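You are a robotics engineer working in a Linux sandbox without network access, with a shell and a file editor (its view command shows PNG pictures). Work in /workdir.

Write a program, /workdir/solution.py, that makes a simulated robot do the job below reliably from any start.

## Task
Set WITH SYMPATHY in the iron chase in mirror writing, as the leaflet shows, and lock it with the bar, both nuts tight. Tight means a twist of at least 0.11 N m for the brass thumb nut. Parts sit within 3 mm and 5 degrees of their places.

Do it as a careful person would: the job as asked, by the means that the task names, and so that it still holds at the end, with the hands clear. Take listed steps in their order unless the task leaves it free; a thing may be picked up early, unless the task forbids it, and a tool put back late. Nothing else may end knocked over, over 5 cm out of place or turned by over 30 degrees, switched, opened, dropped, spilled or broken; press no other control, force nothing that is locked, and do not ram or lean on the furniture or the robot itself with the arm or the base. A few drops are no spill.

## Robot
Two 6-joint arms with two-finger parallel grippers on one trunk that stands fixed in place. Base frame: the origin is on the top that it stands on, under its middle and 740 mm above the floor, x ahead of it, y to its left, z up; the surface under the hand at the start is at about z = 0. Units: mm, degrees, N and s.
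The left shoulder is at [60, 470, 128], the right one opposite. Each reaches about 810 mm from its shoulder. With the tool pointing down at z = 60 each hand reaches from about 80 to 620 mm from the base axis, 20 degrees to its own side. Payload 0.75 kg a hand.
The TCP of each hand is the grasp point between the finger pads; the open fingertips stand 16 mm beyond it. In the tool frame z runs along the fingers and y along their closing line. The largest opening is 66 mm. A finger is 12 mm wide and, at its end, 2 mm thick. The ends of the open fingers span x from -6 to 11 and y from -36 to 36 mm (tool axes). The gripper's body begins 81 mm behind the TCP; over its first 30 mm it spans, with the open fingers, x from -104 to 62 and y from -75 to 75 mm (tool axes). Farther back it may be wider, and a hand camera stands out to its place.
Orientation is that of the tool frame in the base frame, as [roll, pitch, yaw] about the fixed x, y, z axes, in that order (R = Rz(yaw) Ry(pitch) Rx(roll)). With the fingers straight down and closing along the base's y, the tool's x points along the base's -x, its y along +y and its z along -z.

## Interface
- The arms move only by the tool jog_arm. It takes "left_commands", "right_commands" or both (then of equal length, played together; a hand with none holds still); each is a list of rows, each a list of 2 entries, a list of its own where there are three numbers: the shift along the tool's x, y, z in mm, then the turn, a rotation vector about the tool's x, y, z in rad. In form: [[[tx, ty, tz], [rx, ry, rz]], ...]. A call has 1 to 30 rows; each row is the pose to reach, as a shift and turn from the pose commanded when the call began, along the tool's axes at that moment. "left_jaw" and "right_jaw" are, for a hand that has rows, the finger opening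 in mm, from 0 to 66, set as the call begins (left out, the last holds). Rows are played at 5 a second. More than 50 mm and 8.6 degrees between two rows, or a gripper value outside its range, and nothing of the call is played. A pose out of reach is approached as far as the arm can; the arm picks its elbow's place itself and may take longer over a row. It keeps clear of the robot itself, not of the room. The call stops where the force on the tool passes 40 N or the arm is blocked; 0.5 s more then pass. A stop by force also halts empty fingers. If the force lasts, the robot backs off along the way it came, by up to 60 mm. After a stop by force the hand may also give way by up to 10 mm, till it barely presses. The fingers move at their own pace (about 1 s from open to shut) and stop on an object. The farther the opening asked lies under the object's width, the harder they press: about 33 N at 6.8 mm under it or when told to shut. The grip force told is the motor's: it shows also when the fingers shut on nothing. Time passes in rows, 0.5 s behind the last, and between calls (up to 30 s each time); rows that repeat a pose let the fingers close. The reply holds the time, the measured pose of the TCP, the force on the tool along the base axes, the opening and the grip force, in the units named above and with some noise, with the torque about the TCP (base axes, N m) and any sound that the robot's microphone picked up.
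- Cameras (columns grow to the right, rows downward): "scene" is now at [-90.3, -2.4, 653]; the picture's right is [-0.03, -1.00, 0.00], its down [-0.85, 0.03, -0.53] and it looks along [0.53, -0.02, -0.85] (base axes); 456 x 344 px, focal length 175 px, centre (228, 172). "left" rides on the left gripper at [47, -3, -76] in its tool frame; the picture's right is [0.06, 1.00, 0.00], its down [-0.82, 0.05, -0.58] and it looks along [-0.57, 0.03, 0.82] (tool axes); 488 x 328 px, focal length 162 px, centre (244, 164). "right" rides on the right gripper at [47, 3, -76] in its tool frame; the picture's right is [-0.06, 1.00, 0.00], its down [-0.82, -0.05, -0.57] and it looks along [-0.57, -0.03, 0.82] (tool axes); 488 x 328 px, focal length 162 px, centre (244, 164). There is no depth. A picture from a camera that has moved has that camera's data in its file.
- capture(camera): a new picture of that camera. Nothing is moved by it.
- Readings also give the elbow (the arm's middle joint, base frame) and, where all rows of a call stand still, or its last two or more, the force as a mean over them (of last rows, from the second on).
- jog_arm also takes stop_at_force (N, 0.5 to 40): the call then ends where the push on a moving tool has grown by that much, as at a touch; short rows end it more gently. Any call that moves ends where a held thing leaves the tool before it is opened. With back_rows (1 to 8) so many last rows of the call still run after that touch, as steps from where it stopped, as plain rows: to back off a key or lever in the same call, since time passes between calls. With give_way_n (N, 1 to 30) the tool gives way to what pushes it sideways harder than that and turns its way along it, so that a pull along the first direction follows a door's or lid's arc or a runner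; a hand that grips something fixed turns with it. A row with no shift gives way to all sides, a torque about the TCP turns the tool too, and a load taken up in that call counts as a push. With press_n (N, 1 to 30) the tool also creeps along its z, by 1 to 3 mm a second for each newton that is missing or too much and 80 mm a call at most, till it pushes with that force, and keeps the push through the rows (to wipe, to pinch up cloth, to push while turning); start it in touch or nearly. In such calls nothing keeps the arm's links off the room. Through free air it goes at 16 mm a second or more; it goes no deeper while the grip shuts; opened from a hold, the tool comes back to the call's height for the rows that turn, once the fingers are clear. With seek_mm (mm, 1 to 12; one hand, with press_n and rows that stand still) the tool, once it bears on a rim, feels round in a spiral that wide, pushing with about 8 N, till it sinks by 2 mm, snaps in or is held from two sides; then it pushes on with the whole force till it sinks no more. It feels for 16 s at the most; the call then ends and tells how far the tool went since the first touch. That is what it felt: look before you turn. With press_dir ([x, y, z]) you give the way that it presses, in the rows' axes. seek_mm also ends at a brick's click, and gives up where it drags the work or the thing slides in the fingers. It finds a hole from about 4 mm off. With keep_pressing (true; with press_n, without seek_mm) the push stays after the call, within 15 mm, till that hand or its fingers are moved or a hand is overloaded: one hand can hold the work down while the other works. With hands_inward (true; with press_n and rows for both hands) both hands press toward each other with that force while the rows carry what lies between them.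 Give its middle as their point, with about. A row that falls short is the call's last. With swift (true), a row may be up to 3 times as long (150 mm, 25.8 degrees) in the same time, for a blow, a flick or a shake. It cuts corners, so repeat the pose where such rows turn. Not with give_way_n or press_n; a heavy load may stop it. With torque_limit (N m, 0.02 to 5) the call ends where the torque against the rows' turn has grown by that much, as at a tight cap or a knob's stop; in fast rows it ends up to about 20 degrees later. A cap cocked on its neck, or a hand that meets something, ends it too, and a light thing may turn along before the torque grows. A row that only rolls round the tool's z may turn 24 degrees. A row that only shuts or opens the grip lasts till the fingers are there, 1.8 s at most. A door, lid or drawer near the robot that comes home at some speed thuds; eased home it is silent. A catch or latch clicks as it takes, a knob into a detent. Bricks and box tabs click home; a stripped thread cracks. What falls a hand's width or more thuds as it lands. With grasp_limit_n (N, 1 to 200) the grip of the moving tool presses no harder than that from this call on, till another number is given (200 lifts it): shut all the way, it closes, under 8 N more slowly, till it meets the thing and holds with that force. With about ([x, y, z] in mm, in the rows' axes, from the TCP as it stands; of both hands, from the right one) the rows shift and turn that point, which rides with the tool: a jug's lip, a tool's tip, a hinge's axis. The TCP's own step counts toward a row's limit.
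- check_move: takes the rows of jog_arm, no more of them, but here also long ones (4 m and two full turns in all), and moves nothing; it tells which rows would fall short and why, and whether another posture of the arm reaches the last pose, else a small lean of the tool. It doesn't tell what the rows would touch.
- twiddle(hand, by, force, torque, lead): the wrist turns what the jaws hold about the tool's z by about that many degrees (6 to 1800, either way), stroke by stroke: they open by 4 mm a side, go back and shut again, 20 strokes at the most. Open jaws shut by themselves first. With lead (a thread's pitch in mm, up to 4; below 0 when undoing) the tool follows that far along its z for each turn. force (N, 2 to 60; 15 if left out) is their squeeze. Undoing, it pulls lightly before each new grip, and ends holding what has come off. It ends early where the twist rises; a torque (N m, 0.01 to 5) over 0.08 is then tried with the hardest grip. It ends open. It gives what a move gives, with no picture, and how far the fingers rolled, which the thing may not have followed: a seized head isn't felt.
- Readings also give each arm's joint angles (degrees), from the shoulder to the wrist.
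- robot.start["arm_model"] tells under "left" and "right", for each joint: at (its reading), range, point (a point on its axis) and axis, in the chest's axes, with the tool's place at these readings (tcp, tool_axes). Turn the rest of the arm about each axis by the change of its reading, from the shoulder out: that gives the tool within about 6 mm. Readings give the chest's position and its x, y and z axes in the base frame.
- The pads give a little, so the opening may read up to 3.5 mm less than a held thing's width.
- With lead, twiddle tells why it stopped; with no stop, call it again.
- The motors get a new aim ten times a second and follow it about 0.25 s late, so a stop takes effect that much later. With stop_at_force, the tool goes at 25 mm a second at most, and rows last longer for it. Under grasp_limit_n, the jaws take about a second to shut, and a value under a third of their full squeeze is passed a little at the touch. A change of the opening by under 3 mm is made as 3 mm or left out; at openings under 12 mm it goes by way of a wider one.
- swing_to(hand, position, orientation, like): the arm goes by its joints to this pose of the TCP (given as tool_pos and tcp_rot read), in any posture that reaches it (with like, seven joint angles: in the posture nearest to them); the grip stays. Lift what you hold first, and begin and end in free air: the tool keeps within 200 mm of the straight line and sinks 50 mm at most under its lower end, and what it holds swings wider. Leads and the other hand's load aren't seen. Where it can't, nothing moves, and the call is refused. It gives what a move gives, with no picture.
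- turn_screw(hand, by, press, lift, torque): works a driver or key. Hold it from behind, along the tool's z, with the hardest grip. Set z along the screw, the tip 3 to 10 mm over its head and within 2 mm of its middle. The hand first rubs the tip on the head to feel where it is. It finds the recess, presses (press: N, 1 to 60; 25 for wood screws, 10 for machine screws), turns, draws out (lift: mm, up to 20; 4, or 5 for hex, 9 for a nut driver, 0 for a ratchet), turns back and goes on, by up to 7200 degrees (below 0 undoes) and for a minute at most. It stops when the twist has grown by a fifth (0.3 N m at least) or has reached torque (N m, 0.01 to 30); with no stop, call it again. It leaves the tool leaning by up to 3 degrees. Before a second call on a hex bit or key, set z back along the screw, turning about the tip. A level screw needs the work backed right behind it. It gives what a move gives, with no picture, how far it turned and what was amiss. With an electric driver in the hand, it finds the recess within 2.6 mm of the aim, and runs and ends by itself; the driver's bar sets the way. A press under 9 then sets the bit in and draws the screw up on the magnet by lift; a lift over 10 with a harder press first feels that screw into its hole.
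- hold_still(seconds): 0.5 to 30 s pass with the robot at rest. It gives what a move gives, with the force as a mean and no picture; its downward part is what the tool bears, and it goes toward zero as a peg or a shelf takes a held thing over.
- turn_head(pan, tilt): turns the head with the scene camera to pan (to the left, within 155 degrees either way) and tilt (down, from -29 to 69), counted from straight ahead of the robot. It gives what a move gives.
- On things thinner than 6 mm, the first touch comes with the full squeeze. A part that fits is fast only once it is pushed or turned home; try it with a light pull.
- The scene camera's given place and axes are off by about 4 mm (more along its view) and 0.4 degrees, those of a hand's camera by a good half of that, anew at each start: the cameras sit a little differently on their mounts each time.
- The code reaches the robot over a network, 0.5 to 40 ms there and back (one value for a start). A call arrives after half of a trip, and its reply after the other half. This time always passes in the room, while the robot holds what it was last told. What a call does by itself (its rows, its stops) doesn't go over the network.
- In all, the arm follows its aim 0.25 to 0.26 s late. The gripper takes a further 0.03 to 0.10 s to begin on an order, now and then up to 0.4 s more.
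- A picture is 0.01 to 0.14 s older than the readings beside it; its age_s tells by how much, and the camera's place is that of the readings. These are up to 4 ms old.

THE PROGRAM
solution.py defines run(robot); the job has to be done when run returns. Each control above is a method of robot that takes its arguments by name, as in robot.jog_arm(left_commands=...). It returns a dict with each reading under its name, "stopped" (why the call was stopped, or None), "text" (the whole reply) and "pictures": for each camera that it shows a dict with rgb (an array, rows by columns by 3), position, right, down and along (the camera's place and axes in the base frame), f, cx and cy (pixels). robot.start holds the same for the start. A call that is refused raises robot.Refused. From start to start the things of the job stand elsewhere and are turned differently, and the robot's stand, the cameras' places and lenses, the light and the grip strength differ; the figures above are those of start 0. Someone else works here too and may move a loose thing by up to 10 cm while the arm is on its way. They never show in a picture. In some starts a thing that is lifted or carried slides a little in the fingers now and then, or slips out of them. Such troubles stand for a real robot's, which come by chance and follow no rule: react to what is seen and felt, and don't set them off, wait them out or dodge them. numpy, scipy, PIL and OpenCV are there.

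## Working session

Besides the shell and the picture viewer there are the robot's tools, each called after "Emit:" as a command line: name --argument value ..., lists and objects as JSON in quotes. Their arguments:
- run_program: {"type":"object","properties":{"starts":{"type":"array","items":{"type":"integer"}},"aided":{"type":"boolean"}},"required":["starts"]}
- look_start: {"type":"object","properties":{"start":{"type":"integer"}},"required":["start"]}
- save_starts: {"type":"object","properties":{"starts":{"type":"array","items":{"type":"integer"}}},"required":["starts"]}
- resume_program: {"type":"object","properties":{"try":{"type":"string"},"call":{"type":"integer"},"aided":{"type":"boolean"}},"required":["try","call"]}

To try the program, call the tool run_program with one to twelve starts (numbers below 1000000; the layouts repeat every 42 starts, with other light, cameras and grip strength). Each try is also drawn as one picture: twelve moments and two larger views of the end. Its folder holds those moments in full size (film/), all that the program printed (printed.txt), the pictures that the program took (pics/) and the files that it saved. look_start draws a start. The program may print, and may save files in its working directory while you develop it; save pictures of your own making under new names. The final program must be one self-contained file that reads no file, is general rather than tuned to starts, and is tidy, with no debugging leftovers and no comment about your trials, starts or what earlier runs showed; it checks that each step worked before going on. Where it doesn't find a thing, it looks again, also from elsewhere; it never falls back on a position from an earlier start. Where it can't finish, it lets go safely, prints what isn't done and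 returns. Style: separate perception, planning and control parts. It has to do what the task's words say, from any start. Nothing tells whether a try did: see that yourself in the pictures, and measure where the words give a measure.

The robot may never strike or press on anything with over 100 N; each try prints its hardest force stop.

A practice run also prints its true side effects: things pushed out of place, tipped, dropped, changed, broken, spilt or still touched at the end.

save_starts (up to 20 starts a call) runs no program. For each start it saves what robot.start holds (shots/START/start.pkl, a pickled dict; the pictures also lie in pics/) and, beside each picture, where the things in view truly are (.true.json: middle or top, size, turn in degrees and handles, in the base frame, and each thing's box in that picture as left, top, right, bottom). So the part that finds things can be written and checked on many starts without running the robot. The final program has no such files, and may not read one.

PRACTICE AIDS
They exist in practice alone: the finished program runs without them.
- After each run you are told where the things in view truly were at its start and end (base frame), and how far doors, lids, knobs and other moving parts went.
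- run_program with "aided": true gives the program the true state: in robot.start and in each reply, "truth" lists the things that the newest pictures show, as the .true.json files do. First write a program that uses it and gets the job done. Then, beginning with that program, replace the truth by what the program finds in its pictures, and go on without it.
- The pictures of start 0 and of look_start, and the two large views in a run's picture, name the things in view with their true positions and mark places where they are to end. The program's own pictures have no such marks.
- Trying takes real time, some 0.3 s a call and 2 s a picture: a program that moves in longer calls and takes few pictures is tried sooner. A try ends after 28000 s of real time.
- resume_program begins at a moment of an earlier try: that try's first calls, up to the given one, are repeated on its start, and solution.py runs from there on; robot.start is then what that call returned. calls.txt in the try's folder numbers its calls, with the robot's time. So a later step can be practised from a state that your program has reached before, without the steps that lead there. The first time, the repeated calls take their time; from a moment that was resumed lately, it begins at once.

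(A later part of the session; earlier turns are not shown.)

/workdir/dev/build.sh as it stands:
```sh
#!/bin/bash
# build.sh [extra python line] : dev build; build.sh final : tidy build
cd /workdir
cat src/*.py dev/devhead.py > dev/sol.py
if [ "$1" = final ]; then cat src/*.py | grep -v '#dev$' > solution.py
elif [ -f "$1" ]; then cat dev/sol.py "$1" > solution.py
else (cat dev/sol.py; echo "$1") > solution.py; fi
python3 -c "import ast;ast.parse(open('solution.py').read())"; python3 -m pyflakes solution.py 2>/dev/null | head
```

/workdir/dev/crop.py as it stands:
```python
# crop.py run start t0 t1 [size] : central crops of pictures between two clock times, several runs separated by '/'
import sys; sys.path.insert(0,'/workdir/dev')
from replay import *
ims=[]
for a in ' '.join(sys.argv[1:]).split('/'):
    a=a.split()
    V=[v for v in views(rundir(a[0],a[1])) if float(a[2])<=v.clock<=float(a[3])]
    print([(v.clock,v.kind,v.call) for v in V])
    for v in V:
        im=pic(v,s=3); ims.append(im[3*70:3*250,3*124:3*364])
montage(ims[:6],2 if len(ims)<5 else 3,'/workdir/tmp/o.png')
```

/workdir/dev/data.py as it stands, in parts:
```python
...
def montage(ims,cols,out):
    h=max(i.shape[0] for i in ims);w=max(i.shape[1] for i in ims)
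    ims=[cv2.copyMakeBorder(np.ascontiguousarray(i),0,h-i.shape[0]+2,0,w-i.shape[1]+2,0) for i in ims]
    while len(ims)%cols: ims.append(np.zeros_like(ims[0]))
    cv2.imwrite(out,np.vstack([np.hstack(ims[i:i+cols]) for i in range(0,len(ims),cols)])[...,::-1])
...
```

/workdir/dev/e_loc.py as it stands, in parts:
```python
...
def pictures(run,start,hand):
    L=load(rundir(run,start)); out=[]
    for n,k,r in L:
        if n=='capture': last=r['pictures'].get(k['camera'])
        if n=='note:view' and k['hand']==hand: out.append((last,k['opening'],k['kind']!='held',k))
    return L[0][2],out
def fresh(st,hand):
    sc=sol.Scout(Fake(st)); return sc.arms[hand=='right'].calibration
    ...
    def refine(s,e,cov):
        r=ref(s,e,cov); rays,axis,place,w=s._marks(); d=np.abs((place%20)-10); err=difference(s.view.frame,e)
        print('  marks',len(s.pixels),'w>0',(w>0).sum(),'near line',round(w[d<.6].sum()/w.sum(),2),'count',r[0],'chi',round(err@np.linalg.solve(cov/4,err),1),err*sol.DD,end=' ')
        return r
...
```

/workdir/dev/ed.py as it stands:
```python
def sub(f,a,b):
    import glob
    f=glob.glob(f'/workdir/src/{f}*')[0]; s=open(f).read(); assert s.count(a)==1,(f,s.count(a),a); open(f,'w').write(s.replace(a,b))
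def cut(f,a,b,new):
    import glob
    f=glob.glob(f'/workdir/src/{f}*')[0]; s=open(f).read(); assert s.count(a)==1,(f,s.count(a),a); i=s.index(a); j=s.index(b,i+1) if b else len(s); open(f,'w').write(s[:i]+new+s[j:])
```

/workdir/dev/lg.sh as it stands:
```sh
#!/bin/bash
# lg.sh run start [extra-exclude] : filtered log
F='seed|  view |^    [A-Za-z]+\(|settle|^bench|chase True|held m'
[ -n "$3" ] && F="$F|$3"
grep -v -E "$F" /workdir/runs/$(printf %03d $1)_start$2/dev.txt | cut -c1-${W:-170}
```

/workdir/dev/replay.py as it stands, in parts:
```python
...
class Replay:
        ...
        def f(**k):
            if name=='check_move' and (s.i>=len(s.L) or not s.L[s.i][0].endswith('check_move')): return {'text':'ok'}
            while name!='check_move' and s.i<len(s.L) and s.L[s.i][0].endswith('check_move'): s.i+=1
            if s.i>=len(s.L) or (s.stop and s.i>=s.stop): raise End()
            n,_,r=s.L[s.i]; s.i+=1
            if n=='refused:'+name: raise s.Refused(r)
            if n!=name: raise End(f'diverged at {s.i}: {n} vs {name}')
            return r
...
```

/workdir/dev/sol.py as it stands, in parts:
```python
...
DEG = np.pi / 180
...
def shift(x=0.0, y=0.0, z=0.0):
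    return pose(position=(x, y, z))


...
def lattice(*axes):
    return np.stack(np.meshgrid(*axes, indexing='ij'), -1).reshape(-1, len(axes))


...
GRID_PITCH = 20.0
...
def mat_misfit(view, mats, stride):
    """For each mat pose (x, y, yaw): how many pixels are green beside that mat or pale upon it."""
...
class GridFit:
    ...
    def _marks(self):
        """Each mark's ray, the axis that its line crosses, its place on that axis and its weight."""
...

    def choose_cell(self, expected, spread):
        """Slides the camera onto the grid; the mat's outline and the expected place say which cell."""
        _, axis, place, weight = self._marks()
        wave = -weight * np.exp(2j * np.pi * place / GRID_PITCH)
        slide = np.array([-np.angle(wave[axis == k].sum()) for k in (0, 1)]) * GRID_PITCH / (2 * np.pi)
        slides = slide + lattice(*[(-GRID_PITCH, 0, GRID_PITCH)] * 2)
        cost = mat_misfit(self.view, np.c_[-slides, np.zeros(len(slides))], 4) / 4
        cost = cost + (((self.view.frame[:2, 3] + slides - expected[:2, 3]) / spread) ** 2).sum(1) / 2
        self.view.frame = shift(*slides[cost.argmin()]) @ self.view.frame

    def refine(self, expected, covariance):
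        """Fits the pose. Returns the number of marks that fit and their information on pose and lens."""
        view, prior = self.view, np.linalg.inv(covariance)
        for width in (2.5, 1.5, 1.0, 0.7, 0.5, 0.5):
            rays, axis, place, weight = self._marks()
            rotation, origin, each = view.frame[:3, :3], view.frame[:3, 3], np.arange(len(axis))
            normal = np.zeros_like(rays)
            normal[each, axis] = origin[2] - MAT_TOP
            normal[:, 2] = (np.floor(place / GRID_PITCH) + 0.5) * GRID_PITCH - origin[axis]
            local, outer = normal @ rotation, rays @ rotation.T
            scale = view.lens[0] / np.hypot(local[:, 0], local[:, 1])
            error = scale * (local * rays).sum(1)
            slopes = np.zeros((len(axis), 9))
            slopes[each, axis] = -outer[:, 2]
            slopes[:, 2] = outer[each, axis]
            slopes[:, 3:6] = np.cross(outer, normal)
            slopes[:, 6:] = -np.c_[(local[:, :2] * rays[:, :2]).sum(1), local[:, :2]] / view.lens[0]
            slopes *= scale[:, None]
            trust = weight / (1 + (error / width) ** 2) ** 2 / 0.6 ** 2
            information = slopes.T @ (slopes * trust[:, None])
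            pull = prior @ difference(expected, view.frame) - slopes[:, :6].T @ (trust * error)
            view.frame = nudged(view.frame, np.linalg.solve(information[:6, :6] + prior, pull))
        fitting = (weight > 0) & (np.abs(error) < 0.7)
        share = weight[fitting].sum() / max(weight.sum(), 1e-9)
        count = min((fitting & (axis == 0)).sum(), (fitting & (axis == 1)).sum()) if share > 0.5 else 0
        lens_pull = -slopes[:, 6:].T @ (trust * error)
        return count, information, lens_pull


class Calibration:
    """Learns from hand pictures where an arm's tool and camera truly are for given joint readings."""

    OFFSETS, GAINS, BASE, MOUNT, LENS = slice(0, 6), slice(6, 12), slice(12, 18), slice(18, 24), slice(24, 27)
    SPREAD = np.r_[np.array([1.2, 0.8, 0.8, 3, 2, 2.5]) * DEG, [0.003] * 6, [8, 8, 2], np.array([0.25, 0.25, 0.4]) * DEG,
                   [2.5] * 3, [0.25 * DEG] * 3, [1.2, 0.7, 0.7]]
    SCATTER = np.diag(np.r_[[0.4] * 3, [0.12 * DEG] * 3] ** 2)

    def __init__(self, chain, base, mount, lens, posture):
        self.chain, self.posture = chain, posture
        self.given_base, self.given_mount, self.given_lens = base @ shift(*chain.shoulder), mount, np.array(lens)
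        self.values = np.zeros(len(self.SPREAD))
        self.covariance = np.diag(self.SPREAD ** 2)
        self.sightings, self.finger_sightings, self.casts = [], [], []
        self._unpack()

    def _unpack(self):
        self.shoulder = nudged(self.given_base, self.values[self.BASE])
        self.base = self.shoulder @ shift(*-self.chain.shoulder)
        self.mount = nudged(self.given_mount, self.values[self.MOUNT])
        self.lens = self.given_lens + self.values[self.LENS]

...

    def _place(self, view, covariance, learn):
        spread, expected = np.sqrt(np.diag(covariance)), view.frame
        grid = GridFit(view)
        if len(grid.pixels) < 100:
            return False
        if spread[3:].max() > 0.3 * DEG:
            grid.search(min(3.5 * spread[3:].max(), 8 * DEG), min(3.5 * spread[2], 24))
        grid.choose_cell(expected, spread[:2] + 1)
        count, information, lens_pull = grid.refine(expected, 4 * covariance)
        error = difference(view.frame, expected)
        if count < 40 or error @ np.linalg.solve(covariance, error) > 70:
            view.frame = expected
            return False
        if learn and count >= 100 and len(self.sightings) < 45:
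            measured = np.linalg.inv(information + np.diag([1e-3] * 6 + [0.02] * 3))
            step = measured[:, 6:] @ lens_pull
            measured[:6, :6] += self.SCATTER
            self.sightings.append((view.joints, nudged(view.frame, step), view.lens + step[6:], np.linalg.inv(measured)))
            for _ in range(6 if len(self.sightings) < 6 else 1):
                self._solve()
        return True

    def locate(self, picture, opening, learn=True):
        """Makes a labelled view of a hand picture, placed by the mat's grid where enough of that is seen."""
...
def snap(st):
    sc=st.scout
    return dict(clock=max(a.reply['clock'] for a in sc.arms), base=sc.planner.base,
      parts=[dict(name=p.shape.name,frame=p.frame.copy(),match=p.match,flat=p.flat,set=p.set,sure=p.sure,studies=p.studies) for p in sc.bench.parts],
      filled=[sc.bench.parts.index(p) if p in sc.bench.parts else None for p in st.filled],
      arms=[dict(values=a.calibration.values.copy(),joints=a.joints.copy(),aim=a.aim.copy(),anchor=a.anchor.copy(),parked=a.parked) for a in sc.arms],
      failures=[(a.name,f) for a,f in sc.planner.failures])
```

```bash
cd /workdir; cat > tmp/e5.py <<'E'
import sys; sys.path.insert(0,'/workdir/dev')
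from e_loc import *
mm=sol.mat_misfit; ims=[]
def spy(view,mats,stride):
    r=mm(view,mats,stride)
    if stride==4:
        print(r.reshape(3,3).tolist(),end=' '); ims.append(np.hstack([view.rgb,np.uint8(np.dstack([view.pale,view.green,view.pale])*200)])[::-1,::-1])
    return r
sol.mat_misfit=spy
st,P=pictures(31,134,'left')
for i in range(4):
    c=fresh(st,'left'); v=c.locate(*P[i][:3]); print(v.located,v.frame[:3,3])
montage(ims[:2],1,'/workdir/tmp/o.png')
E
python3 tmp/e5.py
```

```text
[[460, 396, 476], [191, 123, 225], [190, 112, 211]] True [-36.03 278.08 210.72]
[[460, 327, 476], [224, 67, 237], [402, 212, 351]] True [ -6.84 421.34 216.98]
[[120, 43, 173], [436, 359, 487], [720, 643, 767]] True [-136.21  345.92  199.51]
[[392, 333, 369], [100, 47, 89], [287, 240, 281]] True [ 33.47 224.49 207.87]
```

View /workdir/tmp/o.png

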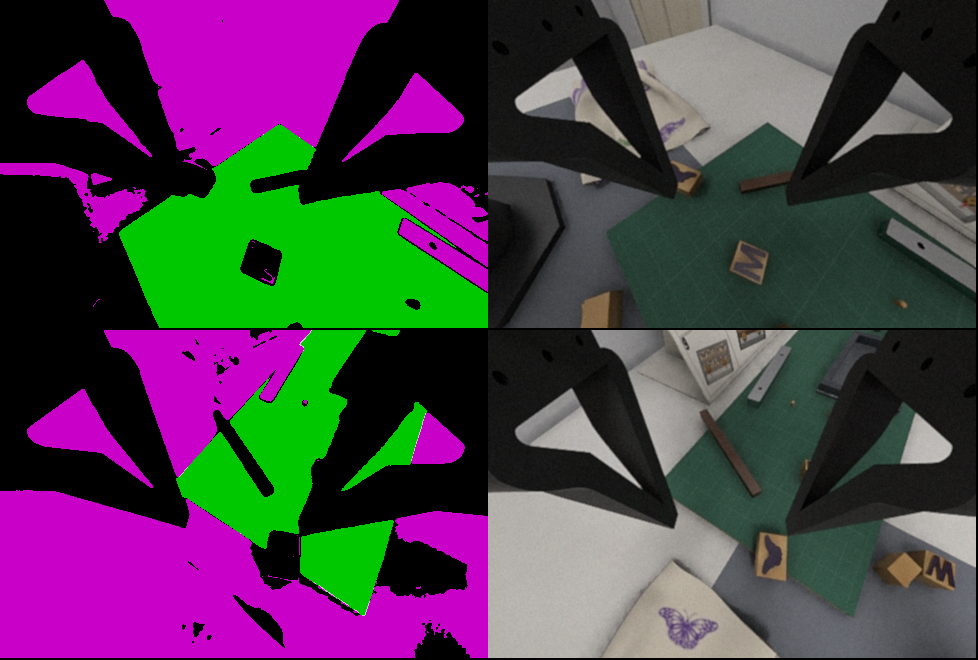

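```bash
cd /workdir; cp -r src tmp/src_031; cat > tmp/ed1.py <<'E'
import sys; sys.path.insert(0,'/workdir/dev')
from ed import *
cut('30','    def choose_cell(self, expected, spread):','    def refine(self, expected, covariance):','''    def snap(self):
        """Slides the camera the shortest way that lays the marks on the grid's lines."""
        _, axis, place, weight = self._marks()
        wave = -weight * np.exp(2j * np.pi * place / GRID_PITCH)
        slide = [-np.angle(wave[axis == k].sum()) * GRID_PITCH / (2 * np.pi) for k in (0, 1)]
        self.view.frame = shift(*slide) @ self.view.frame

''')
sub('30','''        grid.choose_cell(expected, spread[:2] + 1)
''','''        grid.snap()
''')
sub('30','''            for _ in range(6 if len(self.sightings) < 6 else 1):
''','''            if len(self.sightings) < 12:
                self._choose_cell(view)
            for _ in range(6 if len(self.sightings) < 6 else 1):
''')
sub('30','''    def _place(self, view, covariance, learn):
''','''    def _choose_cell(self, view):
        """The grid looks the same from each of its cells; the mat's outline in all sightings so far tells them apart."""
        self.cell_misfits += mat_misfit(view, np.c_[self.cell - self.CELLS, np.zeros(len(self.CELLS))], 4)
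        slide = self.CELLS[self.cell_misfits.argmin()] - self.cell
        self.cell += slide
        self.values[self.BASE][:2] += slide
        self._unpack()
        self.sightings = [(joints, shift(*slide) @ frame, *rest) for joints, frame, *rest in self.sightings]
        view.frame = shift(*slide) @ view.frame

    def _place(self, view, covariance, learn):
''')
sub('30','''    SCATTER = np.diag(np.r_[[0.4] * 3, [0.12 * DEG] * 3] ** 2)
''','''    SCATTER = np.diag(np.r_[[0.4] * 3, [0.12 * DEG] * 3] ** 2)
    CELLS = lattice(*[np.arange(-2, 3) * GRID_PITCH] * 2)
''')
sub('30','''        self.sightings, self.finger_sightings, self.casts = [], [], []
''','''        self.sightings, self.finger_sightings, self.casts = [], [], []
        self.cell, self.cell_misfits = np.zeros(2), (self.CELLS ** 2).sum(1) / 60
''')
E
cat dev/ed.py; python3 tmp/ed1.py; dev/build.sh; cat > tmp/e6.py <<'E'
import sys; sys.path.insert(0,'/workdir/dev')
from e_loc import *
for d in sorted(glob.glob('/workdir/runs/03[01]_start*')+glob.glob('/workdir/runs/028_start*'))[int(sys.argv[1])::2]:
    run,start=os.path.basename(d).split('_start'); s=f'{run}:{start}'
    for hand in ('left','right'):
        st,P=pictures(run,start,hand); c=fresh(st,hand); cells=[]; bad=0; dev=0
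        for p,o,learn,k in P[:12]:
            v=c.locate(p,o,learn); cells.append(tuple(c.cell)); bad+=not v.located
        m=np.sort(c.cell_misfits)
        s+=f' | {hand} bad{bad} d{np.abs(v.frame-k["frame"])[:3,3].max():.1f} changes {[i for i in range(1,len(cells)) if cells[i]!=cells[i-1]]} cell{c.cell} margin {m[1]-m[0]:.0f}'
    print(s,flush=True)
E
(python3 tmp/e6.py 0 > tmp/a0.txt & python3 tmp/e6.py 1 > tmp/a1.txt; wait); cat tmp/a0.txt tmp/a1.txt | sort
```

```text
def sub(f,a,b):
    import glob
    f=glob.glob(f'/workdir/src/{f}*')[0]; s=open(f).read(); assert s.count(a)==1,(f,s.count(a),a); open(f,'w').write(s.replace(a,b))
def cut(f,a,b,new):
    import glob
    f=glob.glob(f'/workdir/src/{f}*')[0]; s=open(f).read(); assert s.count(a)==1,(f,s.count(a),a); i=s.index(a); j=s.index(b,i+1) if b else len(s); open(f,'w').write(s[:i]+new+s[j:])
028:100 | left bad0 d0.0 changes [] cell[0. 0.] margin 728 | right bad0 d0.0 changes [] cell[0. 0.] margin 1029
028:101 | left bad0 d0.0 changes [] cell[0. 0.] margin 733 | right bad0 d0.0 changes [] cell[0. 0.] margin 804
028:102 | left bad0 d0.0 changes [] cell[0. 0.] margin 681 | right bad0 d0.0 changes [] cell[-20.   0.] margin 1134
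028:103 | left bad0 d0.0 changes [] cell[0. 0.] margin 1103 | right bad0 d0.0 changes [] cell[0. 0.] margin 865
028:104 | left bad0 d0.0 changes [] cell[-20.   0.] margin 912 | right bad0 d0.0 changes [] cell[0. 0.] margin 649
028:105 | left bad0 d0.0 changes [] cell[0. 0.] margin 652 | right bad0 d0.0 changes [] cell[0. 0.] margin 1024
028:106 | left bad0 d0.0 changes [] cell[0. 0.] margin 573 | right bad0 d0.0 changes [] cell[0. 0.] margin 942
028:107 | left bad0 d0.0 changes [] cell[0. 0.] margin 974 | right bad0 d0.0 changes [] cell[-20.   0.] margin 990
028:108 | left bad0 d0.0 changes [] cell[0. 0.] margin 963 | right bad0 d0.0 changes [] cell[0. 0.] margin 866
028:110 | left bad0 d0.0 changes [] cell[0. 0.] margin 1101 | right bad0 d0.0 changes [] cell[-20.   0.] margin 1037
028:111 | left bad0 d0.0 changes [] cell[0. 0.] margin 903 | right bad0 d0.0 changes [] cell[0. 0.] margin 878
028:112 | left bad0 d0.0 changes [] cell[0. 0.] margin 700 | right bad0 d0.0 changes [] cell[0. 0.] margin 832
030:113 | left bad0 d0.0 changes [] cell[20.  0.] margin 878 | right bad0 d0.0 changes [] cell[0. 0.] margin 722
030:114 | left bad0 d0.0 changes [] cell[0. 0.] margin 1230 | right bad0 d0.0 changes [] cell[0. 0.] margin 699
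030:115 | left bad0 d0.0 changes [] cell[0. 0.] margin 966 | right bad0 d0.0 changes [] cell[0. 0.] margin 999
030:116 | left bad0 d0.0 changes [] cell[0. 0.] margin 677 | right bad0 d0.0 changes [] cell[0. 0.] margin 588
030:117 | left bad0 d0.0 changes [] cell[0. 0.] margin 698 | right bad0 d0.0 changes [] cell[0. 0.] margin 913
030:118 | left bad0 d0.0 changes [] cell[0. 0.] margin 928 | right bad0 d0.0 changes [] cell[0. 0.] margin 963
030:119 | left bad0 d0.0 changes [] cell[0. 0.] margin 746 | right bad0 d0.0 changes [] cell[0. 0.] margin 1124
030:120 | left bad0 d0.0 changes [] cell[0. 0.] margin 753 | right bad0 d0.0 changes [] cell[0. 0.] margin 718
030:121 | left bad0 d0.0 changes [] cell[0. 0.] margin 996 | right bad0 d0.0 changes [] cell[0. 0.] margin 964
030:122 | left bad0 d0.0 changes [] cell[0. 0.] margin 797 | right bad0 d0.0 changes [] cell[0. 0.] margin 1020
030:123 | left bad0 d0.0 changes [] cell[0. 0.] margin 534 | right bad0 d0.0 changes [] cell[0. 0.] margin 799
030:124 | left bad0 d0.0 changes [] cell[-20.   0.] margin 783 | right bad0 d0.0 changes [] cell[-20.   0.] margin 1252
031:125 | left bad0 d0.0 changes [] cell[0. 0.] margin 970 | right bad0 d0.0 changes [] cell[0. 0.] margin 929
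031:126 | left bad0 d0.0 changes [] cell[0. 0.] margin 1087 | right bad0 d0.0 changes [] cell[0. 0.] margin 726
031:127 | left bad0 d0.0 changes [] cell[0. 0.] margin 718 | right bad0 d0.0 changes [] cell[0. 0.] margin 898
031:128 | left bad0 d0.0 changes [] cell[  0. -20.] margin 983 | right bad0 d0.0 changes [] cell[0. 0.] margin 608
031:129 | left bad0 d0.0 changes [] cell[ 0. 20.] margin 370 | right bad0 d0.0 changes [] cell[0. 0.] margin 958
031:130 | left bad0 d0.0 changes [] cell[0. 0.] margin 849 | right bad0 d0.0 changes [] cell[0. 0.] margin 1112
031:131 | left bad0 d0.0 changes [] cell[0. 0.] margin 730 | right bad0 d0.0 changes [] cell[0. 0.] margin 921
031:132 | left bad0 d0.0 changes [] cell[0. 0.] margin 660 | right bad0 d0.0 changes [] cell[0. 0.] margin 922
031:134 | left bad0 d21.6 changes [] cell[0. 0.] margin 830 | right bad0 d0.0 changes [] cell[0. 0.] margin 993
031:135 | left bad0 d0.0 changes [] cell[0. 0.] margin 420 | right bad0 d0.0 changes [] cell[0. 0.] margin 817
031:136 | left bad0 d0.0 changes [] cell[0. 0.] margin 1051 | right bad0 d0.0 changes [] cell[0. 0.] margin 1220
031:137 | left bad0 d0.0 changes [] cell[ 0. 20.] margin 732 | right bad0 d0.0 changes [] cell[0. 0.] margin 1132
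```

```bash
cd /workdir; for s in 126 128; do echo == $s; W=150 dev/lg.sh 31 $s '^ +(view|at|shut|held|pick|read|stances|chase|home)' | awk '/^HOME 14/{f=1} f' | head -48; done
```

```text
== 126
HOME 14 Y [-0.72  1.6  -0.    0.    0.   -1.  ] t 899.7 cpu 43
move 15 strip(82.7,-346.8,17.4) y11 t0 m0.86 g202 v7F right cost 1.2 open 28 tilt 12 roll 0 direct
INJECT 15 strip [ 4.1  -2.12 44.04  0.    0.    3.03] t 918.5
trouble injected drop
search strip [-64.2  -10.18  84.59]
TROUBLE injected drop
study strip(-74.5,-4.0,32.3) y0 t3 m0.71 g73 v4
   -> strip(-74.6,-4.7,30.9) y1 t5 m0.70 g111 v7 strip(-74.7,-4.7,30.8) y0 t4 m0.73 g123 v7
TROUBLE no way was found to grip a part
study strip(-74.7,-4.7,30.8) y0 t4 m0.73 g123 v7
   -> strip(-74.6,-4.8,31.1) y1 t4 m0.69 g110 v8 strip(-74.6,-4.6,30.8) y0 t4 m0.65 g93 v8
TROUBLE no way was found to grip a part
study strip(-74.6,-4.8,31.1) y1 t4 m0.69 g110 v8
   -> strip(-74.7,-4.6,31.1) y1 t4 m0.73 g146 v8 strip(-74.8,-1.8,30.4) y1 t4 m0.64 g99 v8
TROUBLE no way was found to grip a part
study strip(-74.7,-4.6,31.1) y1 t4 m0.73 g146 v8
   -> strip(-74.7,-3.8,31.0) y0 t5 m0.74 g147 v8 strip(-74.6,-4.6,30.7) y1 t4 m0.71 g133 v8
TROUBLE no way was found to grip a part
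move 15 strip(-74.7,-3.8,31.0) y0 t5 m0.74 g147 v8 right cost 13.6 open 28 tilt 18 roll -18 [ -69.  -225.    17.4]
    down t 1016.3 [ 1.8 -0.5 -0.3 -0.  -0.  -0.2] F [0.9, 0.2, 1.2] o 12.0 29.8
    rest strip(-69.0,-224.0,17.4) y61 t0 m0.75 g14 v1F [ 0.02  1.04 -0.    0.    0.    0.63]
mend []
mend []
move 15 strip(-69.0,-224.0,17.4) y61 t0 m0.75 g14 v1F right cost 1.2 open 28 tilt 12 roll 0 direct
    bring[-5.2  3.5 18.5] t 1060.8 [-0.5  0.4  0.1 -0.1 -0.1  0.2] F [-0.1, 2.1, 0.8] o 12.0 30.2
    bring[-7.7  3.5 17. ] t 1062.1 [-0.2 -0.8 -1.3 -0.2 -0.  -0. ] F [3.2, 6.2, -1.2] o 12.0 30.0
    bring[-7.7  3.5 13. ] t 1063.6 [-0.6 -0.5 -2.1 -0.2  0.2 -0.2] F [-1.2, -0.9, 0.5] o 12.0 30.0
    bring[-7.7 -2.3 13. ] t 1065.0 [-0.2  1.3 -1.4 -0.2  0.3 -0.1] F [2.5, 6.0, -0.1] o 12.0 29.9
    bring[-7.7 -1.   3. ] t 1066.7 [ 0.2  0.4  0.4  0.1 -0.1 -0.3] F [-1.3, -5.4, 0.5] o 12.0 30.5
    rest strip(-77.6,-0.2,23.7) y-0 t0 m0.90 g30 v1F [ 0.02  0.29  0.    0.    0.   -0.22]
    rest strip(-76.1,-0.6,23.7) y-0 t0 m0.67 g15 v1F [ 1.5  -0.42 -0.   -0.   -0.   -0.35]
    push t 1079.3 [-13.4   0.4   0.8  -0.2  -0.1   0.2] F [0.1, -0.6, 3.7] o 55.9 0.9
    push t 1080.9 [-5.2 -2.3  1.6  0.2  0.3  0.1] F [-6.8, 7.0, 3.5] o 56.4 0.8
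    push t 1082.2 [-5.7 -1.6  1.5 -0.3 -0.1  0.1] F [2.7, -6.6, 0.9] o 55.7 0.1
    rest strip(-70.0,-0.1,25.3) y-1 t12 m0.76 g23 v1 [  0.33  -0.23   1.55  -0.16 -11.73  -0.96]
    rest strip(-68.0,-1.5,23.7) y-1 t0 m0.60 g7 v1F [ 2.03 -1.35 -1.55  0.29 11.65 -0.41]
    push t 1088.6 [-5.  -1.1  2.4 -0.4 -0.1 -0.1] F [-0.4, -0.6, 3.7] o 55.9 0.6
    push t 1089.8 [-5.3 -1.5  1.5  0.3  0.3 -0.3] F [-7.0, 7.2, 2.0] o 56.4 1.4
    push t 1091.2 [-5.5 -1.2  1.6 -0.1  0.1  0.1] F [2.8, -5.7, -1.0] o 55.9 0.0
    rest strip(-70.0,-0.2,25.8) y-1 t12 m0.80 g27 v1 [  0.45  -0.27   2.1    0.12 -11.6   -0.92]
    rest strip(-67.9,1.2,23.7) y-0 t0 m0.51 g4 v1F? [ 2.03  1.33 -2.1  -0.07 11.54  0.4 ]
study strip(-67.9,1.2,23.7) y-0 t0 m0.51 g4 v1F?
   -> strip(-70.4,2.0,23.7) y0 t0 m0.40 g1 v4F? strip(-70.7,8.3,29.8) y0 t6 m0.59 g30 v4
TROUBLE the strip does not lie flat in the chase
study strip(-70.7,8.3,29.8) y0 t6 m0.59 g30 v4
   -> strip(-70.0,8.1,30.6) y0 t6 m0.68 g65 v7 strip(-70.9,12.7,30.3) y2 t14 m0.46 g17 v7?
TROUBLE no way was found to grip a part
study strip(-70.0,8.1,30.6) y0 t6 m0.68 g65 v7
== 128
HOME 14 Y [-0.72  0.59  0.    0.   -0.   -0.93] t 919.8 cpu 49
move 15 strip(16.1,-397.6,17.4) y87 t0 m0.84 g213 v7F right cost 2.2 open 28 tilt 12 roll 0 direct
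trouble the right arm was stopped: stopped in row 5 (right hand): the held thing left the tool; the commanded pose is now the measured one
search strip [  41.53 -191.61  105.32]
TROUBLE the right arm was stopped: stopped in row 5 (right hand): the held thing left the tool; the commanded pose is now the measured one
mend []
move 15 strip(47.6,-291.0,17.4) y63 t0 m0.84 g180 v5F right cost 2.2 open 28 tilt 12 roll 0 direct
    bring[-5.2  3.5 18.5] t 989.0 [ 0.8  1.4  5.5  0.2 -0.1  0.1] F [-0.4, 0.9, 1.7] o 13.0 21.1
    bring[-7.7  3.5 17. ] t 990.4 [ 1.2 -0.6 -0.4 -0.1  0.3 -0.3] F [2.4, 7.4, -0.8] o 13.0 21.6
    bring[-7.7  3.5 13. ] t 992.1 [ 0.5 -2.2 -3.8 -0.1  0.2 -0. ] F [0.2, 2.0, 2.1] o 13.0 20.8
    bring[-7.7 -2.3 13. ] t 993.6 [ 0.2  0.5 -1.   0.2 -0.   0.1] F [3.3, 6.9, -1.5] o 13.0 20.4
    bring[-7.7 -1.   3. ] t 995.3 [ 1.8 -0.3  2.6  0.6 -0.  -0.3] F [-2.4, -6.3, 1.4] o 13.0 21.1
    rest strip(-78.4,-1.4,23.7) y-0 t0 m0.75 g20 v1F [-1.97 -0.24  0.    0.    0.   -0.24]
    rest strip(-75.8,-4.4,23.7) y1 t0 m0.83 g20 v1F [ 2.65 -2.98  0.   -0.   -0.    1.51]
    push t 1008.0 [-12.2  -0.4   2.9  -0.3   0.1  -0.5] F [-0.1, 0.3, 5.0] o 55.6 0.0
    push t 1009.7 [-5.2 -2.3  3.1 -0.1  0.2 -1.5] F [-7.6, 7.7, 7.8] o 55.6 0.1
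    push t 1011.0 [-5.5 -1.4  2.8 -0.6 -0.2 -0.9] F [2.0, -4.9, 1.9] o 56.2 0.1
    rest strip(-71.4,0.8,23.7) y2 t0 m0.49 g8 v1F? [-0.58  0.38  0.   -0.   -0.02  1.47]
study strip(-71.4,0.8,23.7) y2 t0 m0.49 g8 v1F?
   -> strip(-71.5,1.3,23.7) y3 t0 m0.59 g34 v4F strip(-72.7,-7.9,29.5) y2 t5 m0.73 g72 v4
study strip(-72.7,-7.9,29.5) y2 t5 m0.73 g72 v4
   -> strip(-72.5,-7.8,29.7) y2 t5 m0.72 g133 v7 strip(-72.6,-7.6,29.6) y2 t6 m0.70 g115 v7
TROUBLE no way was found to grip a part
study strip(-72.5,-7.8,29.7) y2 t5 m0.72 g133 v7
   -> strip(-72.7,-7.6,29.8) y2 t5 m0.78 g163 v8 strip(-72.7,-7.6,29.8) y2 t5 m0.75 g160 v8
TROUBLE no way was found to grip a part
study strip(-72.7,-7.6,29.8) y2 t5 m0.78 g163 v8
   -> strip(-72.8,-7.6,29.8) y2 t5 m0.75 g151 v8 strip(-72.8,-7.5,29.9) y2 t5 m0.69 g125 v8
TROUBLE no way was found to grip a part
mend []
study strip(-72.8,-7.6,29.8) y2 t5 m0.75 g151 v8
   -> strip(-72.9,-7.2,29.8) y2 t5 m0.74 g140 v8 strip(-73.3,-10.7,30.4) y1 t5 m0.54 g62 v8?
TROUBLE no way was found to grip a part
study strip(-72.9,-7.2,29.8) y2 t5 m0.74 g140 v8
   -> strip(-72.7,-7.7,29.6) y2 t5 m0.66 g118 v8 strip(-73.6,-10.9,29.4) y1 t5 m0.44 g21 v8?
TROUBLE no way was found to grip a part
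study strip(-72.7,-7.7,29.6) y2 t5 m0.66 g118 v8
   -> strip(-72.8,-7.3,29.9) y2 t5 m0.69 g123 v8 strip(-74.1,-11.5,29.7) y1 t9 m0.48 g37 v8?
TROUBLE no way was found to grip a part
study strip(-72.8,-7.3,29.9) y2 t5 m0.69 g123 v8
   -> strip(-72.8,-7.3,30.0) y2 t5 m0.72 g132 v8 strip(-73.0,-12.7,30.2) y1 t4 m0.57 g75 v8
TROUBLE no way was found to grip a part
study strip(-72.8,-7.3,30.0) y2 t5 m0.72 g132 v8
   -> strip(-72.8,-7.4,29.8) y2 t5 m0.74 g143 v8 strip(-73.7,-10.5,29.4) y0 t8 m0.54 g63 v8?
TROUBLE no way was found to grip a part
study strip(-72.8,-7.4,29.8) y2 t5 m0.74 g143 v8
   -> strip(-72.8,-7.5,29.9) y2 t5 m0.68 g118 v8 strip(-72.8,-7.5,29.8) y2 t5 m0.65 g106 v8
TROUBLE no way was found to grip a part
```

```bash
cd /workdir; ls runs/031_start128 | head -20; python3 dev/crop.py 31 126 1066 1100 / 31 128 1000 1016
```

```text
calls.txt
dev.txt
film
film.png
log.pkl
pics
printed.txt
solution.py
[(1071.3, 'rest', 902), (1076.5, 'rest', 905), (1084.7, 'rest', 912), (1085.7, 'rest', 914), (1093.7, 'rest', 921), (1094.7, 'rest', 923), (1097.8, 'rest', 925), (1099.4, 'rest', 927)]
[(1000.0, 'rest', 890), (1005.2, 'rest', 893), (1013.4, 'rest', 900)]
```

View /workdir/tmp/o.png

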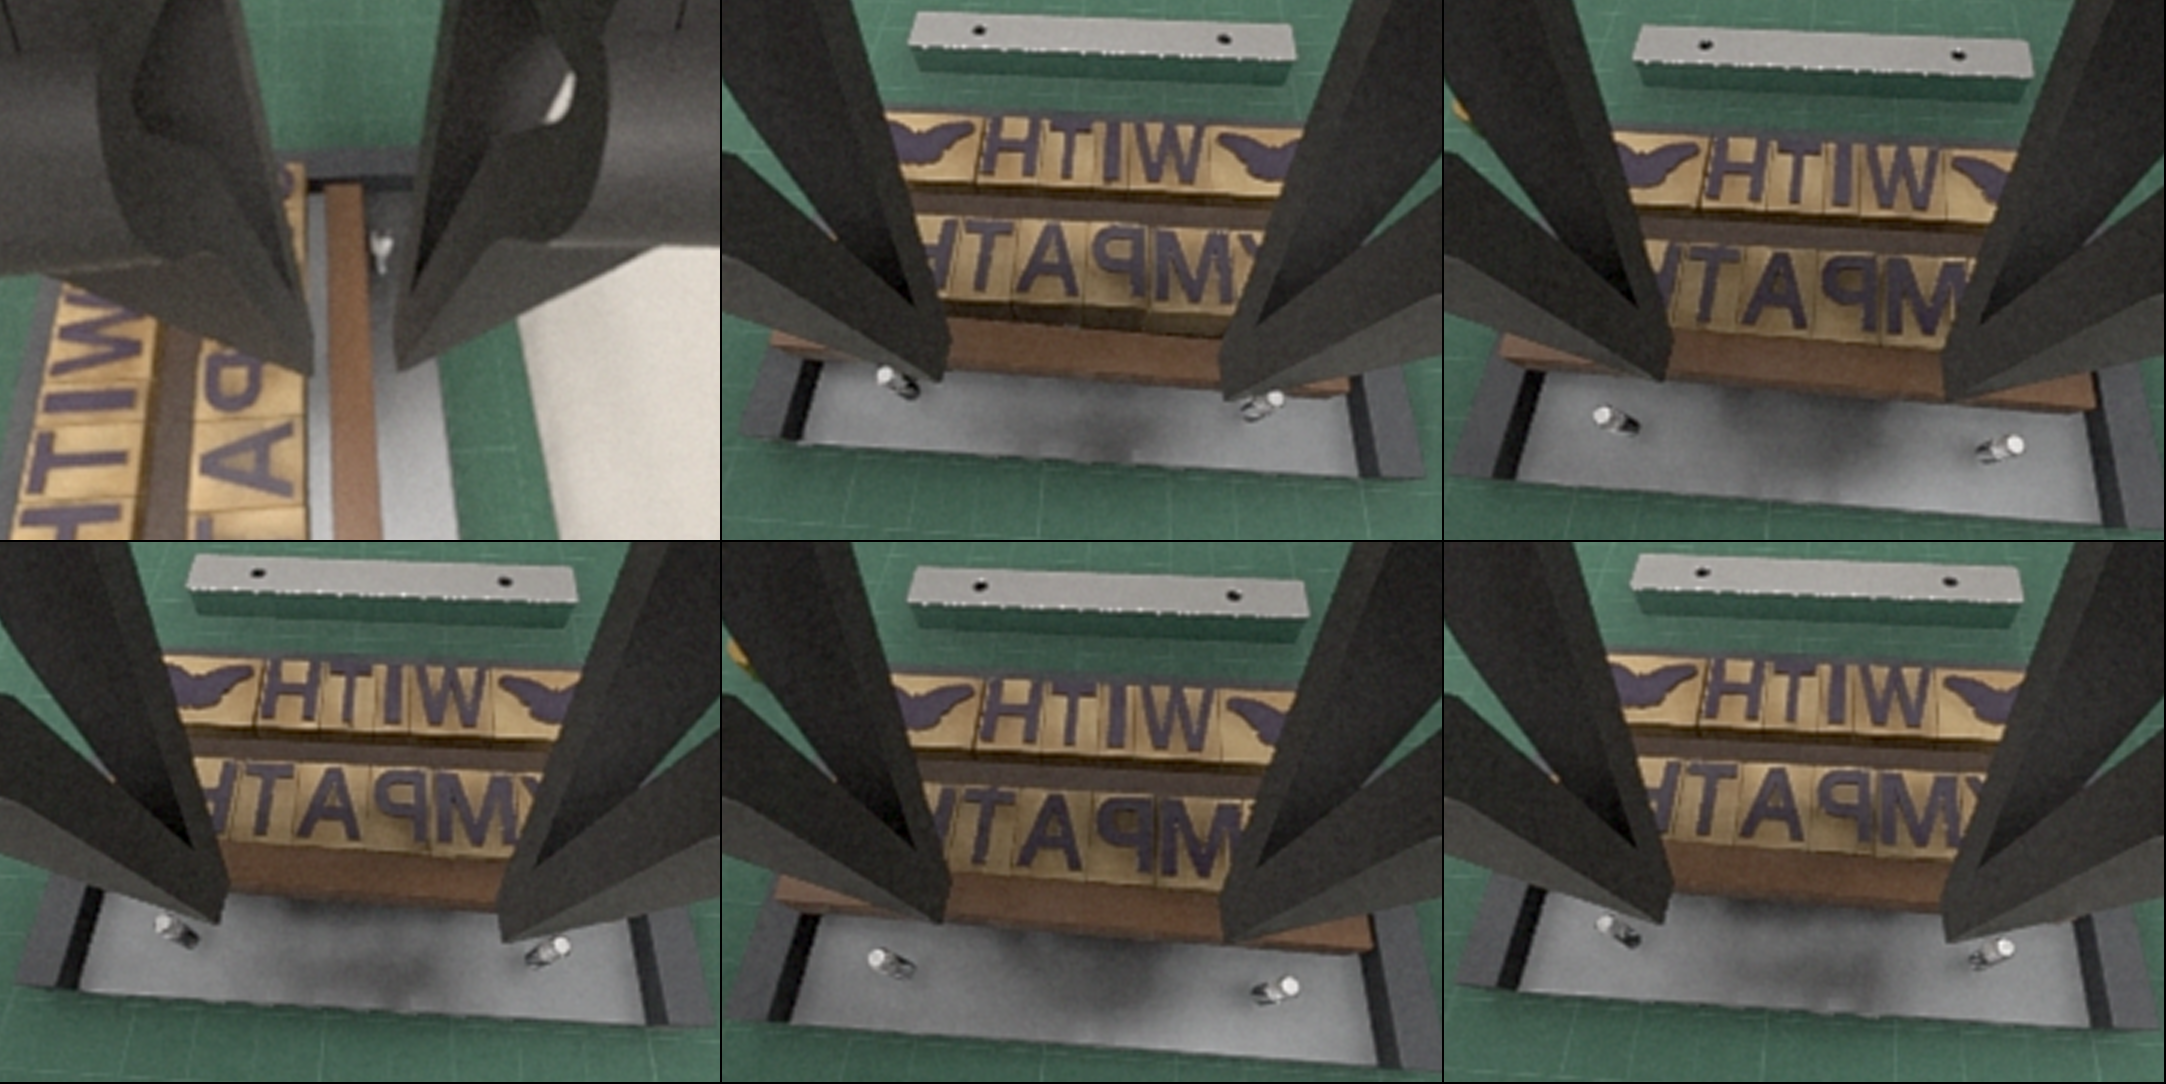

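```bash
cd /workdir; for s in 126 128; do echo == $s; awk '/^move 15/{n++} {a[n]=a[n] "\n" $0} END{print a[n]}' runs/031_start$s/dev.txt | grep -v -E "settle|view" | head -16 | cut -c1-150; done; python3 dev/replay.py 31 126 1040 1072; cp tmp/o.png tmp/o1.png;  python3 dev/replay.py 31 128 970 1001; python3 -c "
import cv2,numpy as np
a,b=cv2.imread('tmp/o1.png'),cv2.imread('tmp/o.png'); print(a.shape,b.shape)
w=max(a.shape[1],b.shape[1]); f=lambda i:cv2.copyMakeBorder(i,0,0,0,w-i.shape[1],0)
cv2.imwrite('tmp/o.png',np.vstack([f(a),f(b)]))"
```

```text
== 126

move 15 strip(-69.0,-224.0,17.4) y61 t0 m0.75 g14 v1F right cost 1.2 open 28 tilt 12 roll 0 direct
    pick 0.8061134303025446 strip(-68.6,-223.9,17.4) y60 t0 m0.84 g26 v0?
    at t 1045.8 [ 0.3  1.1 -0.1  0.3 -0.   0.1] F [0.4, 1.0, 1.8] o 28.1 0.0
    shut t 1053.3 [-0.   0.4  0.6 -0.3 -0.1 -0.1] F [0.2, 1.9, 0.1] o 12.0 30.1
    held m0.81 n44 10 [-4.74 -0.02  4.2  -0.02 -0.13  0.12] 12.0
    chase True 0 25 25 25 m0.85 [-41.73   0.17] 0.11
    bring[-5.2  3.5 18.5] t 1060.8 [-0.5  0.4  0.1 -0.1 -0.1  0.2] F [-0.1, 2.1, 0.8] o 12.0 30.2
    bring[-7.7  3.5 17. ] t 1062.1 [-0.2 -0.8 -1.3 -0.2 -0.  -0. ] F [3.2, 6.2, -1.2] o 12.0 30.0
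    bring[-7.7  3.5 13. ] t 1063.6 [-0.6 -0.5 -2.1 -0.2  0.2 -0.2] F [-1.2, -0.9, 0.5] o 12.0 30.0
    bring[-7.7 -2.3 13. ] t 1065.0 [-0.2  1.3 -1.4 -0.2  0.3 -0.1] F [2.5, 6.0, -0.1] o 12.0 29.9
    bring[-7.7 -1.   3. ] t 1066.7 [ 0.2  0.4  0.4  0.1 -0.1 -0.3] F [-1.3, -5.4, 0.5] o 12.0 30.5
    chase True 0 20 21 21 m0.78 [-41.73   0.18] 0.11
    rest strip(-77.6,-0.2,23.7) y-0 t0 m0.90 g30 v1F [ 0.02  0.29  0.    0.    0.   -0.22]
    chase True 0 31 33 34 m0.78 [-41.81   0.18] 0.11
    rest strip(-76.1,-0.6,23.7) y-0 t0 m0.67 g15 v1F [ 1.5  -0.42 -0.   -0.   -0.   -0.35]
== 128

move 15 strip(47.6,-291.0,17.4) y63 t0 m0.84 g180 v5F right cost 2.2 open 28 tilt 12 roll 0 direct
    pick 0.7681533101059373 strip(48.0,-291.5,17.4) y63 t0 m0.87 g28 v0?
    at t 977.6 [ 0.9  0.5  0.4  0.   0.2 -0. ] F [-0.2, 0.7, 1.6] o 27.6 0.0
    shut t 981.4 [-0.2  0.4  1.1 -0.2  0.5  0.1] F [1.0, 0.0, 0.4] o 13.0 21.0
    held m0.73 n41 0 [ 0.03  0.09 -0.29  0.03  1.73  0.09] 13.0
    chase True 0 23 22 22 m0.83 [-42.09  -0.05] -0.01
    bring[-5.2  3.5 18.5] t 989.0 [ 0.8  1.4  5.5  0.2 -0.1  0.1] F [-0.4, 0.9, 1.7] o 13.0 21.1
    bring[-7.7  3.5 17. ] t 990.4 [ 1.2 -0.6 -0.4 -0.1  0.3 -0.3] F [2.4, 7.4, -0.8] o 13.0 21.6
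    bring[-7.7  3.5 13. ] t 992.1 [ 0.5 -2.2 -3.8 -0.1  0.2 -0. ] F [0.2, 2.0, 2.1] o 13.0 20.8
    bring[-7.7 -2.3 13. ] t 993.6 [ 0.2  0.5 -1.   0.2 -0.   0.1] F [3.3, 6.9, -1.5] o 13.0 20.4
    bring[-7.7 -1.   3. ] t 995.3 [ 1.8 -0.3  2.6  0.6 -0.  -0.3] F [-2.4, -6.3, 1.4] o 13.0 21.1
    chase True 0 22 21 21 m0.81 [-42.08  -0.04] -0.01
    rest strip(-78.4,-1.4,23.7) y-0 t0 m0.75 g20 v1F [-1.97 -0.24  0.    0.    0.   -0.24]
    chase True 1 25 31 30 m0.78 [-42.36   0.49] 0.23
    rest strip(-75.8,-4.4,23.7) y1 t0 m0.83 g20 v1F [ 2.65 -2.98  0.   -0.   -0.    1.51]
[(1042.8, 'pick', 880), (1057.7, 'held', 891), (1071.3, 'rest', 902)]
[(972.8, 'pick', 869), (986.2, 'held', 879), (1000.0, 'rest', 890)]
(660, 980, 3) (660, 980, 3)
```

View /workdir/tmp/o.png

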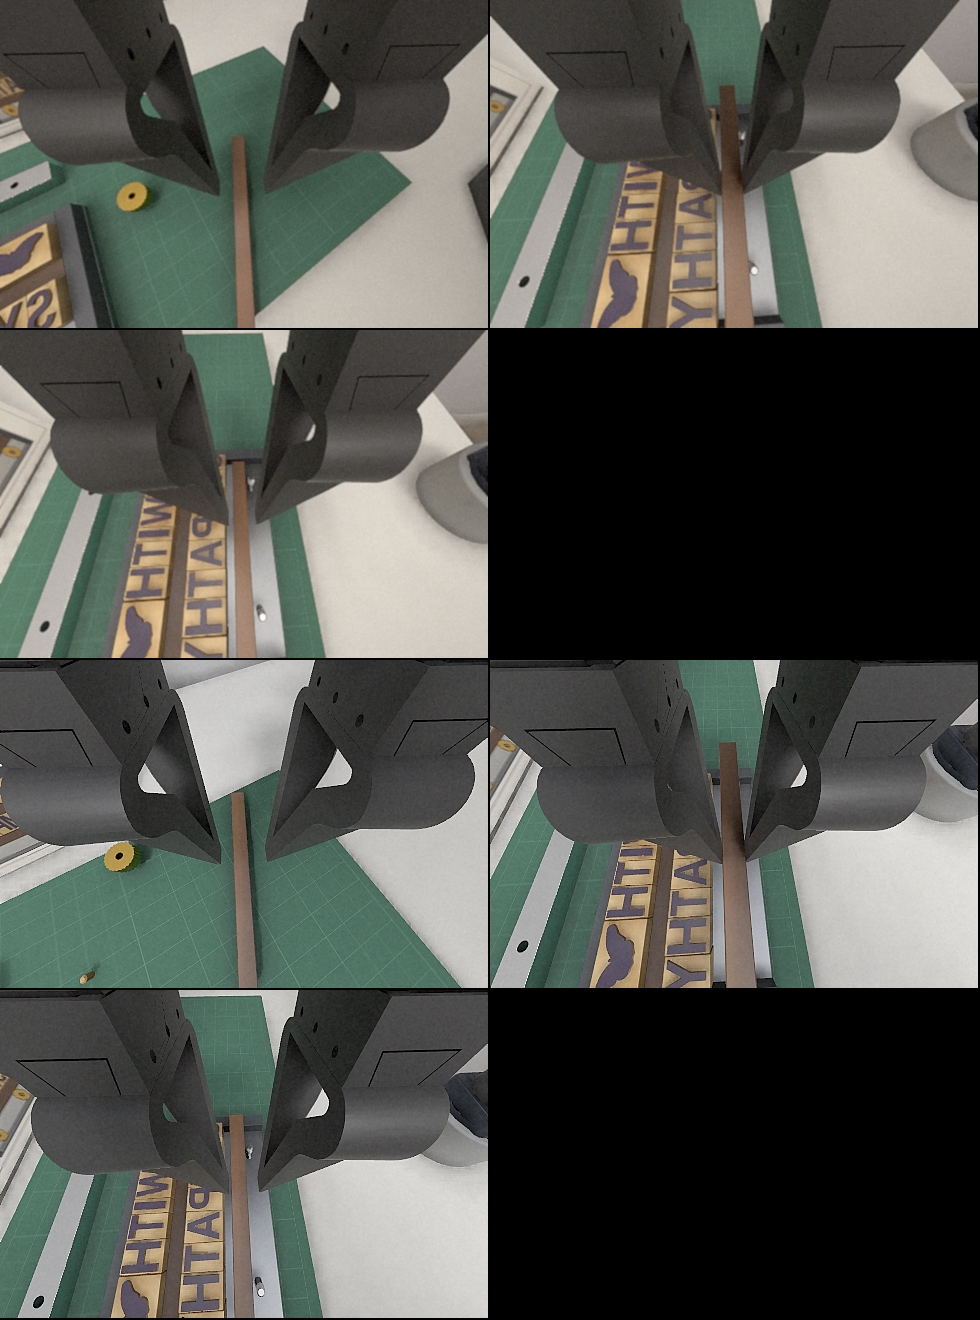

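```bash
cd /workdir; X='^ +(view|at|shut|held|pick|read|stances|chase|home|bring|down|turn|back|over|peck|holes|range)'; echo == 125; W=140 dev/lg.sh 31 125 "$X" | awk '/^HOME 12/{f=1} f' | head -44; echo == 132;  W=140 dev/lg.sh 31 132 "$X" | awk '/^HOME 11/{f=1} f' | head -24; echo == 135; W=140 dev/lg.sh 31 135 "$X" | awk '/^HOME 16/{f=1} f' | head -40
```

```text
== 125
HOME 12 T [-0.19  0.68  0.   -0.   -0.    0.42] t 1318.9 cpu 76
mend []
study I(-8.2,6.7,54.1) y5 t143 m0.46 g6 v5?
   -> I(-8.0,6.7,54.2) y-176 t143 m0.26 g-36 v8? I(-15.2,6.6,49.8) y176 t138 m0.22 g-29 v8?
mend []
mend []
== 132
HOME 11 A [-0.14  0.41  0.   -0.    0.    0.02] t 630.5 cpu 35
move 12 T(-17.1,-367.8,22.5) y-146 t0 m0.78 g136 v7F right cost 3.8 open 44 tilt 20 roll 0 direct
INJECT 12 T [ 36.59 -12.89  44.23   0.     0.   -16.72] t 645.7
trouble injected drop
search T [-13.18  20.03  93.16]
TROUBLE injected drop
move 12 T(-14.0,22.1,52.7) y-106 t1 m0.90 g107 v3 left cost 0.7 open 44 tilt 1 roll 0 [-46.  200.   22.5]
    rest T(-45.4,199.8,22.5) y-180 t0 m0.87 g39 v1F [ 0.58 -0.2   0.   -0.   -0.    0.35]
mend []
move 12 T(-45.4,199.8,22.5) y-180 t0 m0.87 g39 v1F left cost 0.2 open 44 tilt 0 roll 0 direct
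    rest T(-48.6,33.3,28.8) y-90 t0 m0.90 g35 v1F [-0.94  0.85 -0.   -0.   -0.    0.01]
HOME 12 T [-0.41  1.31  0.   -0.   -0.   -0.  ] t 718.4 cpu 39
study Y(-172.3,-372.8,10.4) y50 t90 m0.80 g189 v8F?
   -> Y(-172.4,-372.8,10.4) y64 t90 m0.77 g185 v8F? Y(-172.4,-372.8,10.4) y53 t90 m0.77 g186 v8F?
study A(-169.9,123.7,10.0) y6 t179 m0.43 g13 v8?
   -> A(-171.7,124.2,8.1) y3 t177 m0.17 g-116 v8? None
move 13 Y(-172.4,-372.8,10.4) y53 t90 m0.77 g186 v8F? right cost 1.0 open 44 tilt 0 roll 0 [   0.   -350.     21.43]
    rest Y(-0.0,-349.9,21.4) y115 t90 m0.57 g15 v1F? [-0.03  0.12  0.   -0.   -0.   -0.06]
move 13 Y(-0.0,-349.9,21.4) y115 t90 m0.57 g15 v1F? right cost 4.6 open 44 tilt 40 roll 0 [  46.   -325.     24.14]
    rest Y(47.4,-327.2,22.5) y-60 t0 m0.94 g46 v1F? [ 1.36 -2.21  0.    0.   -0.    0.18]
mend []
mend []
mend []
== 135
HOME 16 bar [-1.08 -0.47  0.    0.    0.    0.12] t 1045.1 cpu 59
move 17 nut(-47.9,-129.9,21.5) y-3 t0 m0.90 g122 v7F right cost 0.7 open 40 tilt 0 roll 0 direct
INJECT 17 nut [ 3.93  6.11 45.43  0.    0.    4.08] t 1055.6
trouble injected drop
search nut [-82.97 -50.04 101.33]
TROUBLE injected drop
move 17 nut(-73.5,-3.9,45.4) y-24 t140 m0.59 g38 v3 right cost 2.4 open 40 tilt 20 roll 0 [ -46.   -200.     25.43]
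    rest nut(-44.3,-200.9,23.8) y-20 t90 m0.69 g22 v1F [ 1.68 -0.86 -0.    0.    0.   10.23]
mend []
move 17 nut(-134.7,200.1,21.5) y-1 t0 m0.84 g157 v7F left cost 3.7 open 40 tilt 0 roll 0 direct
    nut 0.7362473049290413 [-0.11  0.01  0.76  0.   -0.   -0.  ]
HOME 17 nut [ 0.  0.  0. -0. -0. -0.] t 1259.1 cpu 64
move 18 nut(-44.3,-200.9,23.8) y-20 t90 m0.69 g22 v1F right cost 2.6 open 40 tilt 0 roll 0 [ -23.  -225.    23.8]
    rest nut(-21.6,-221.1,23.8) y148 t90 m0.68 g17 v1F [ 1.44  3.93 -0.   -0.   -0.   -0.1 ]
move 18 nut(-21.6,-221.1,23.8) y148 t90 m0.68 g17 v1F right cost 7.8 open 40 tilt 40 roll 0 [ -46.   -200.     22.56]
    rest nut(-45.6,-202.8,21.5) y-60 t0 m0.85 g21 v1F [ 0.43 -2.77 -0.    0.    0.    0.07]
move 18 nut(-45.6,-202.8,21.5) y-60 t0 m0.85 g21 v1F right cost 1.7 open 40 tilt 0 roll 0 direct
INJECT 18 nut [-0.07  0.25 46.    0.    0.    4.84] t 1312.8
trouble injected drop
search nut [-91.26  52.98  99.12]
TROUBLE injected drop
mend []
mend []
mend []
mend []
```

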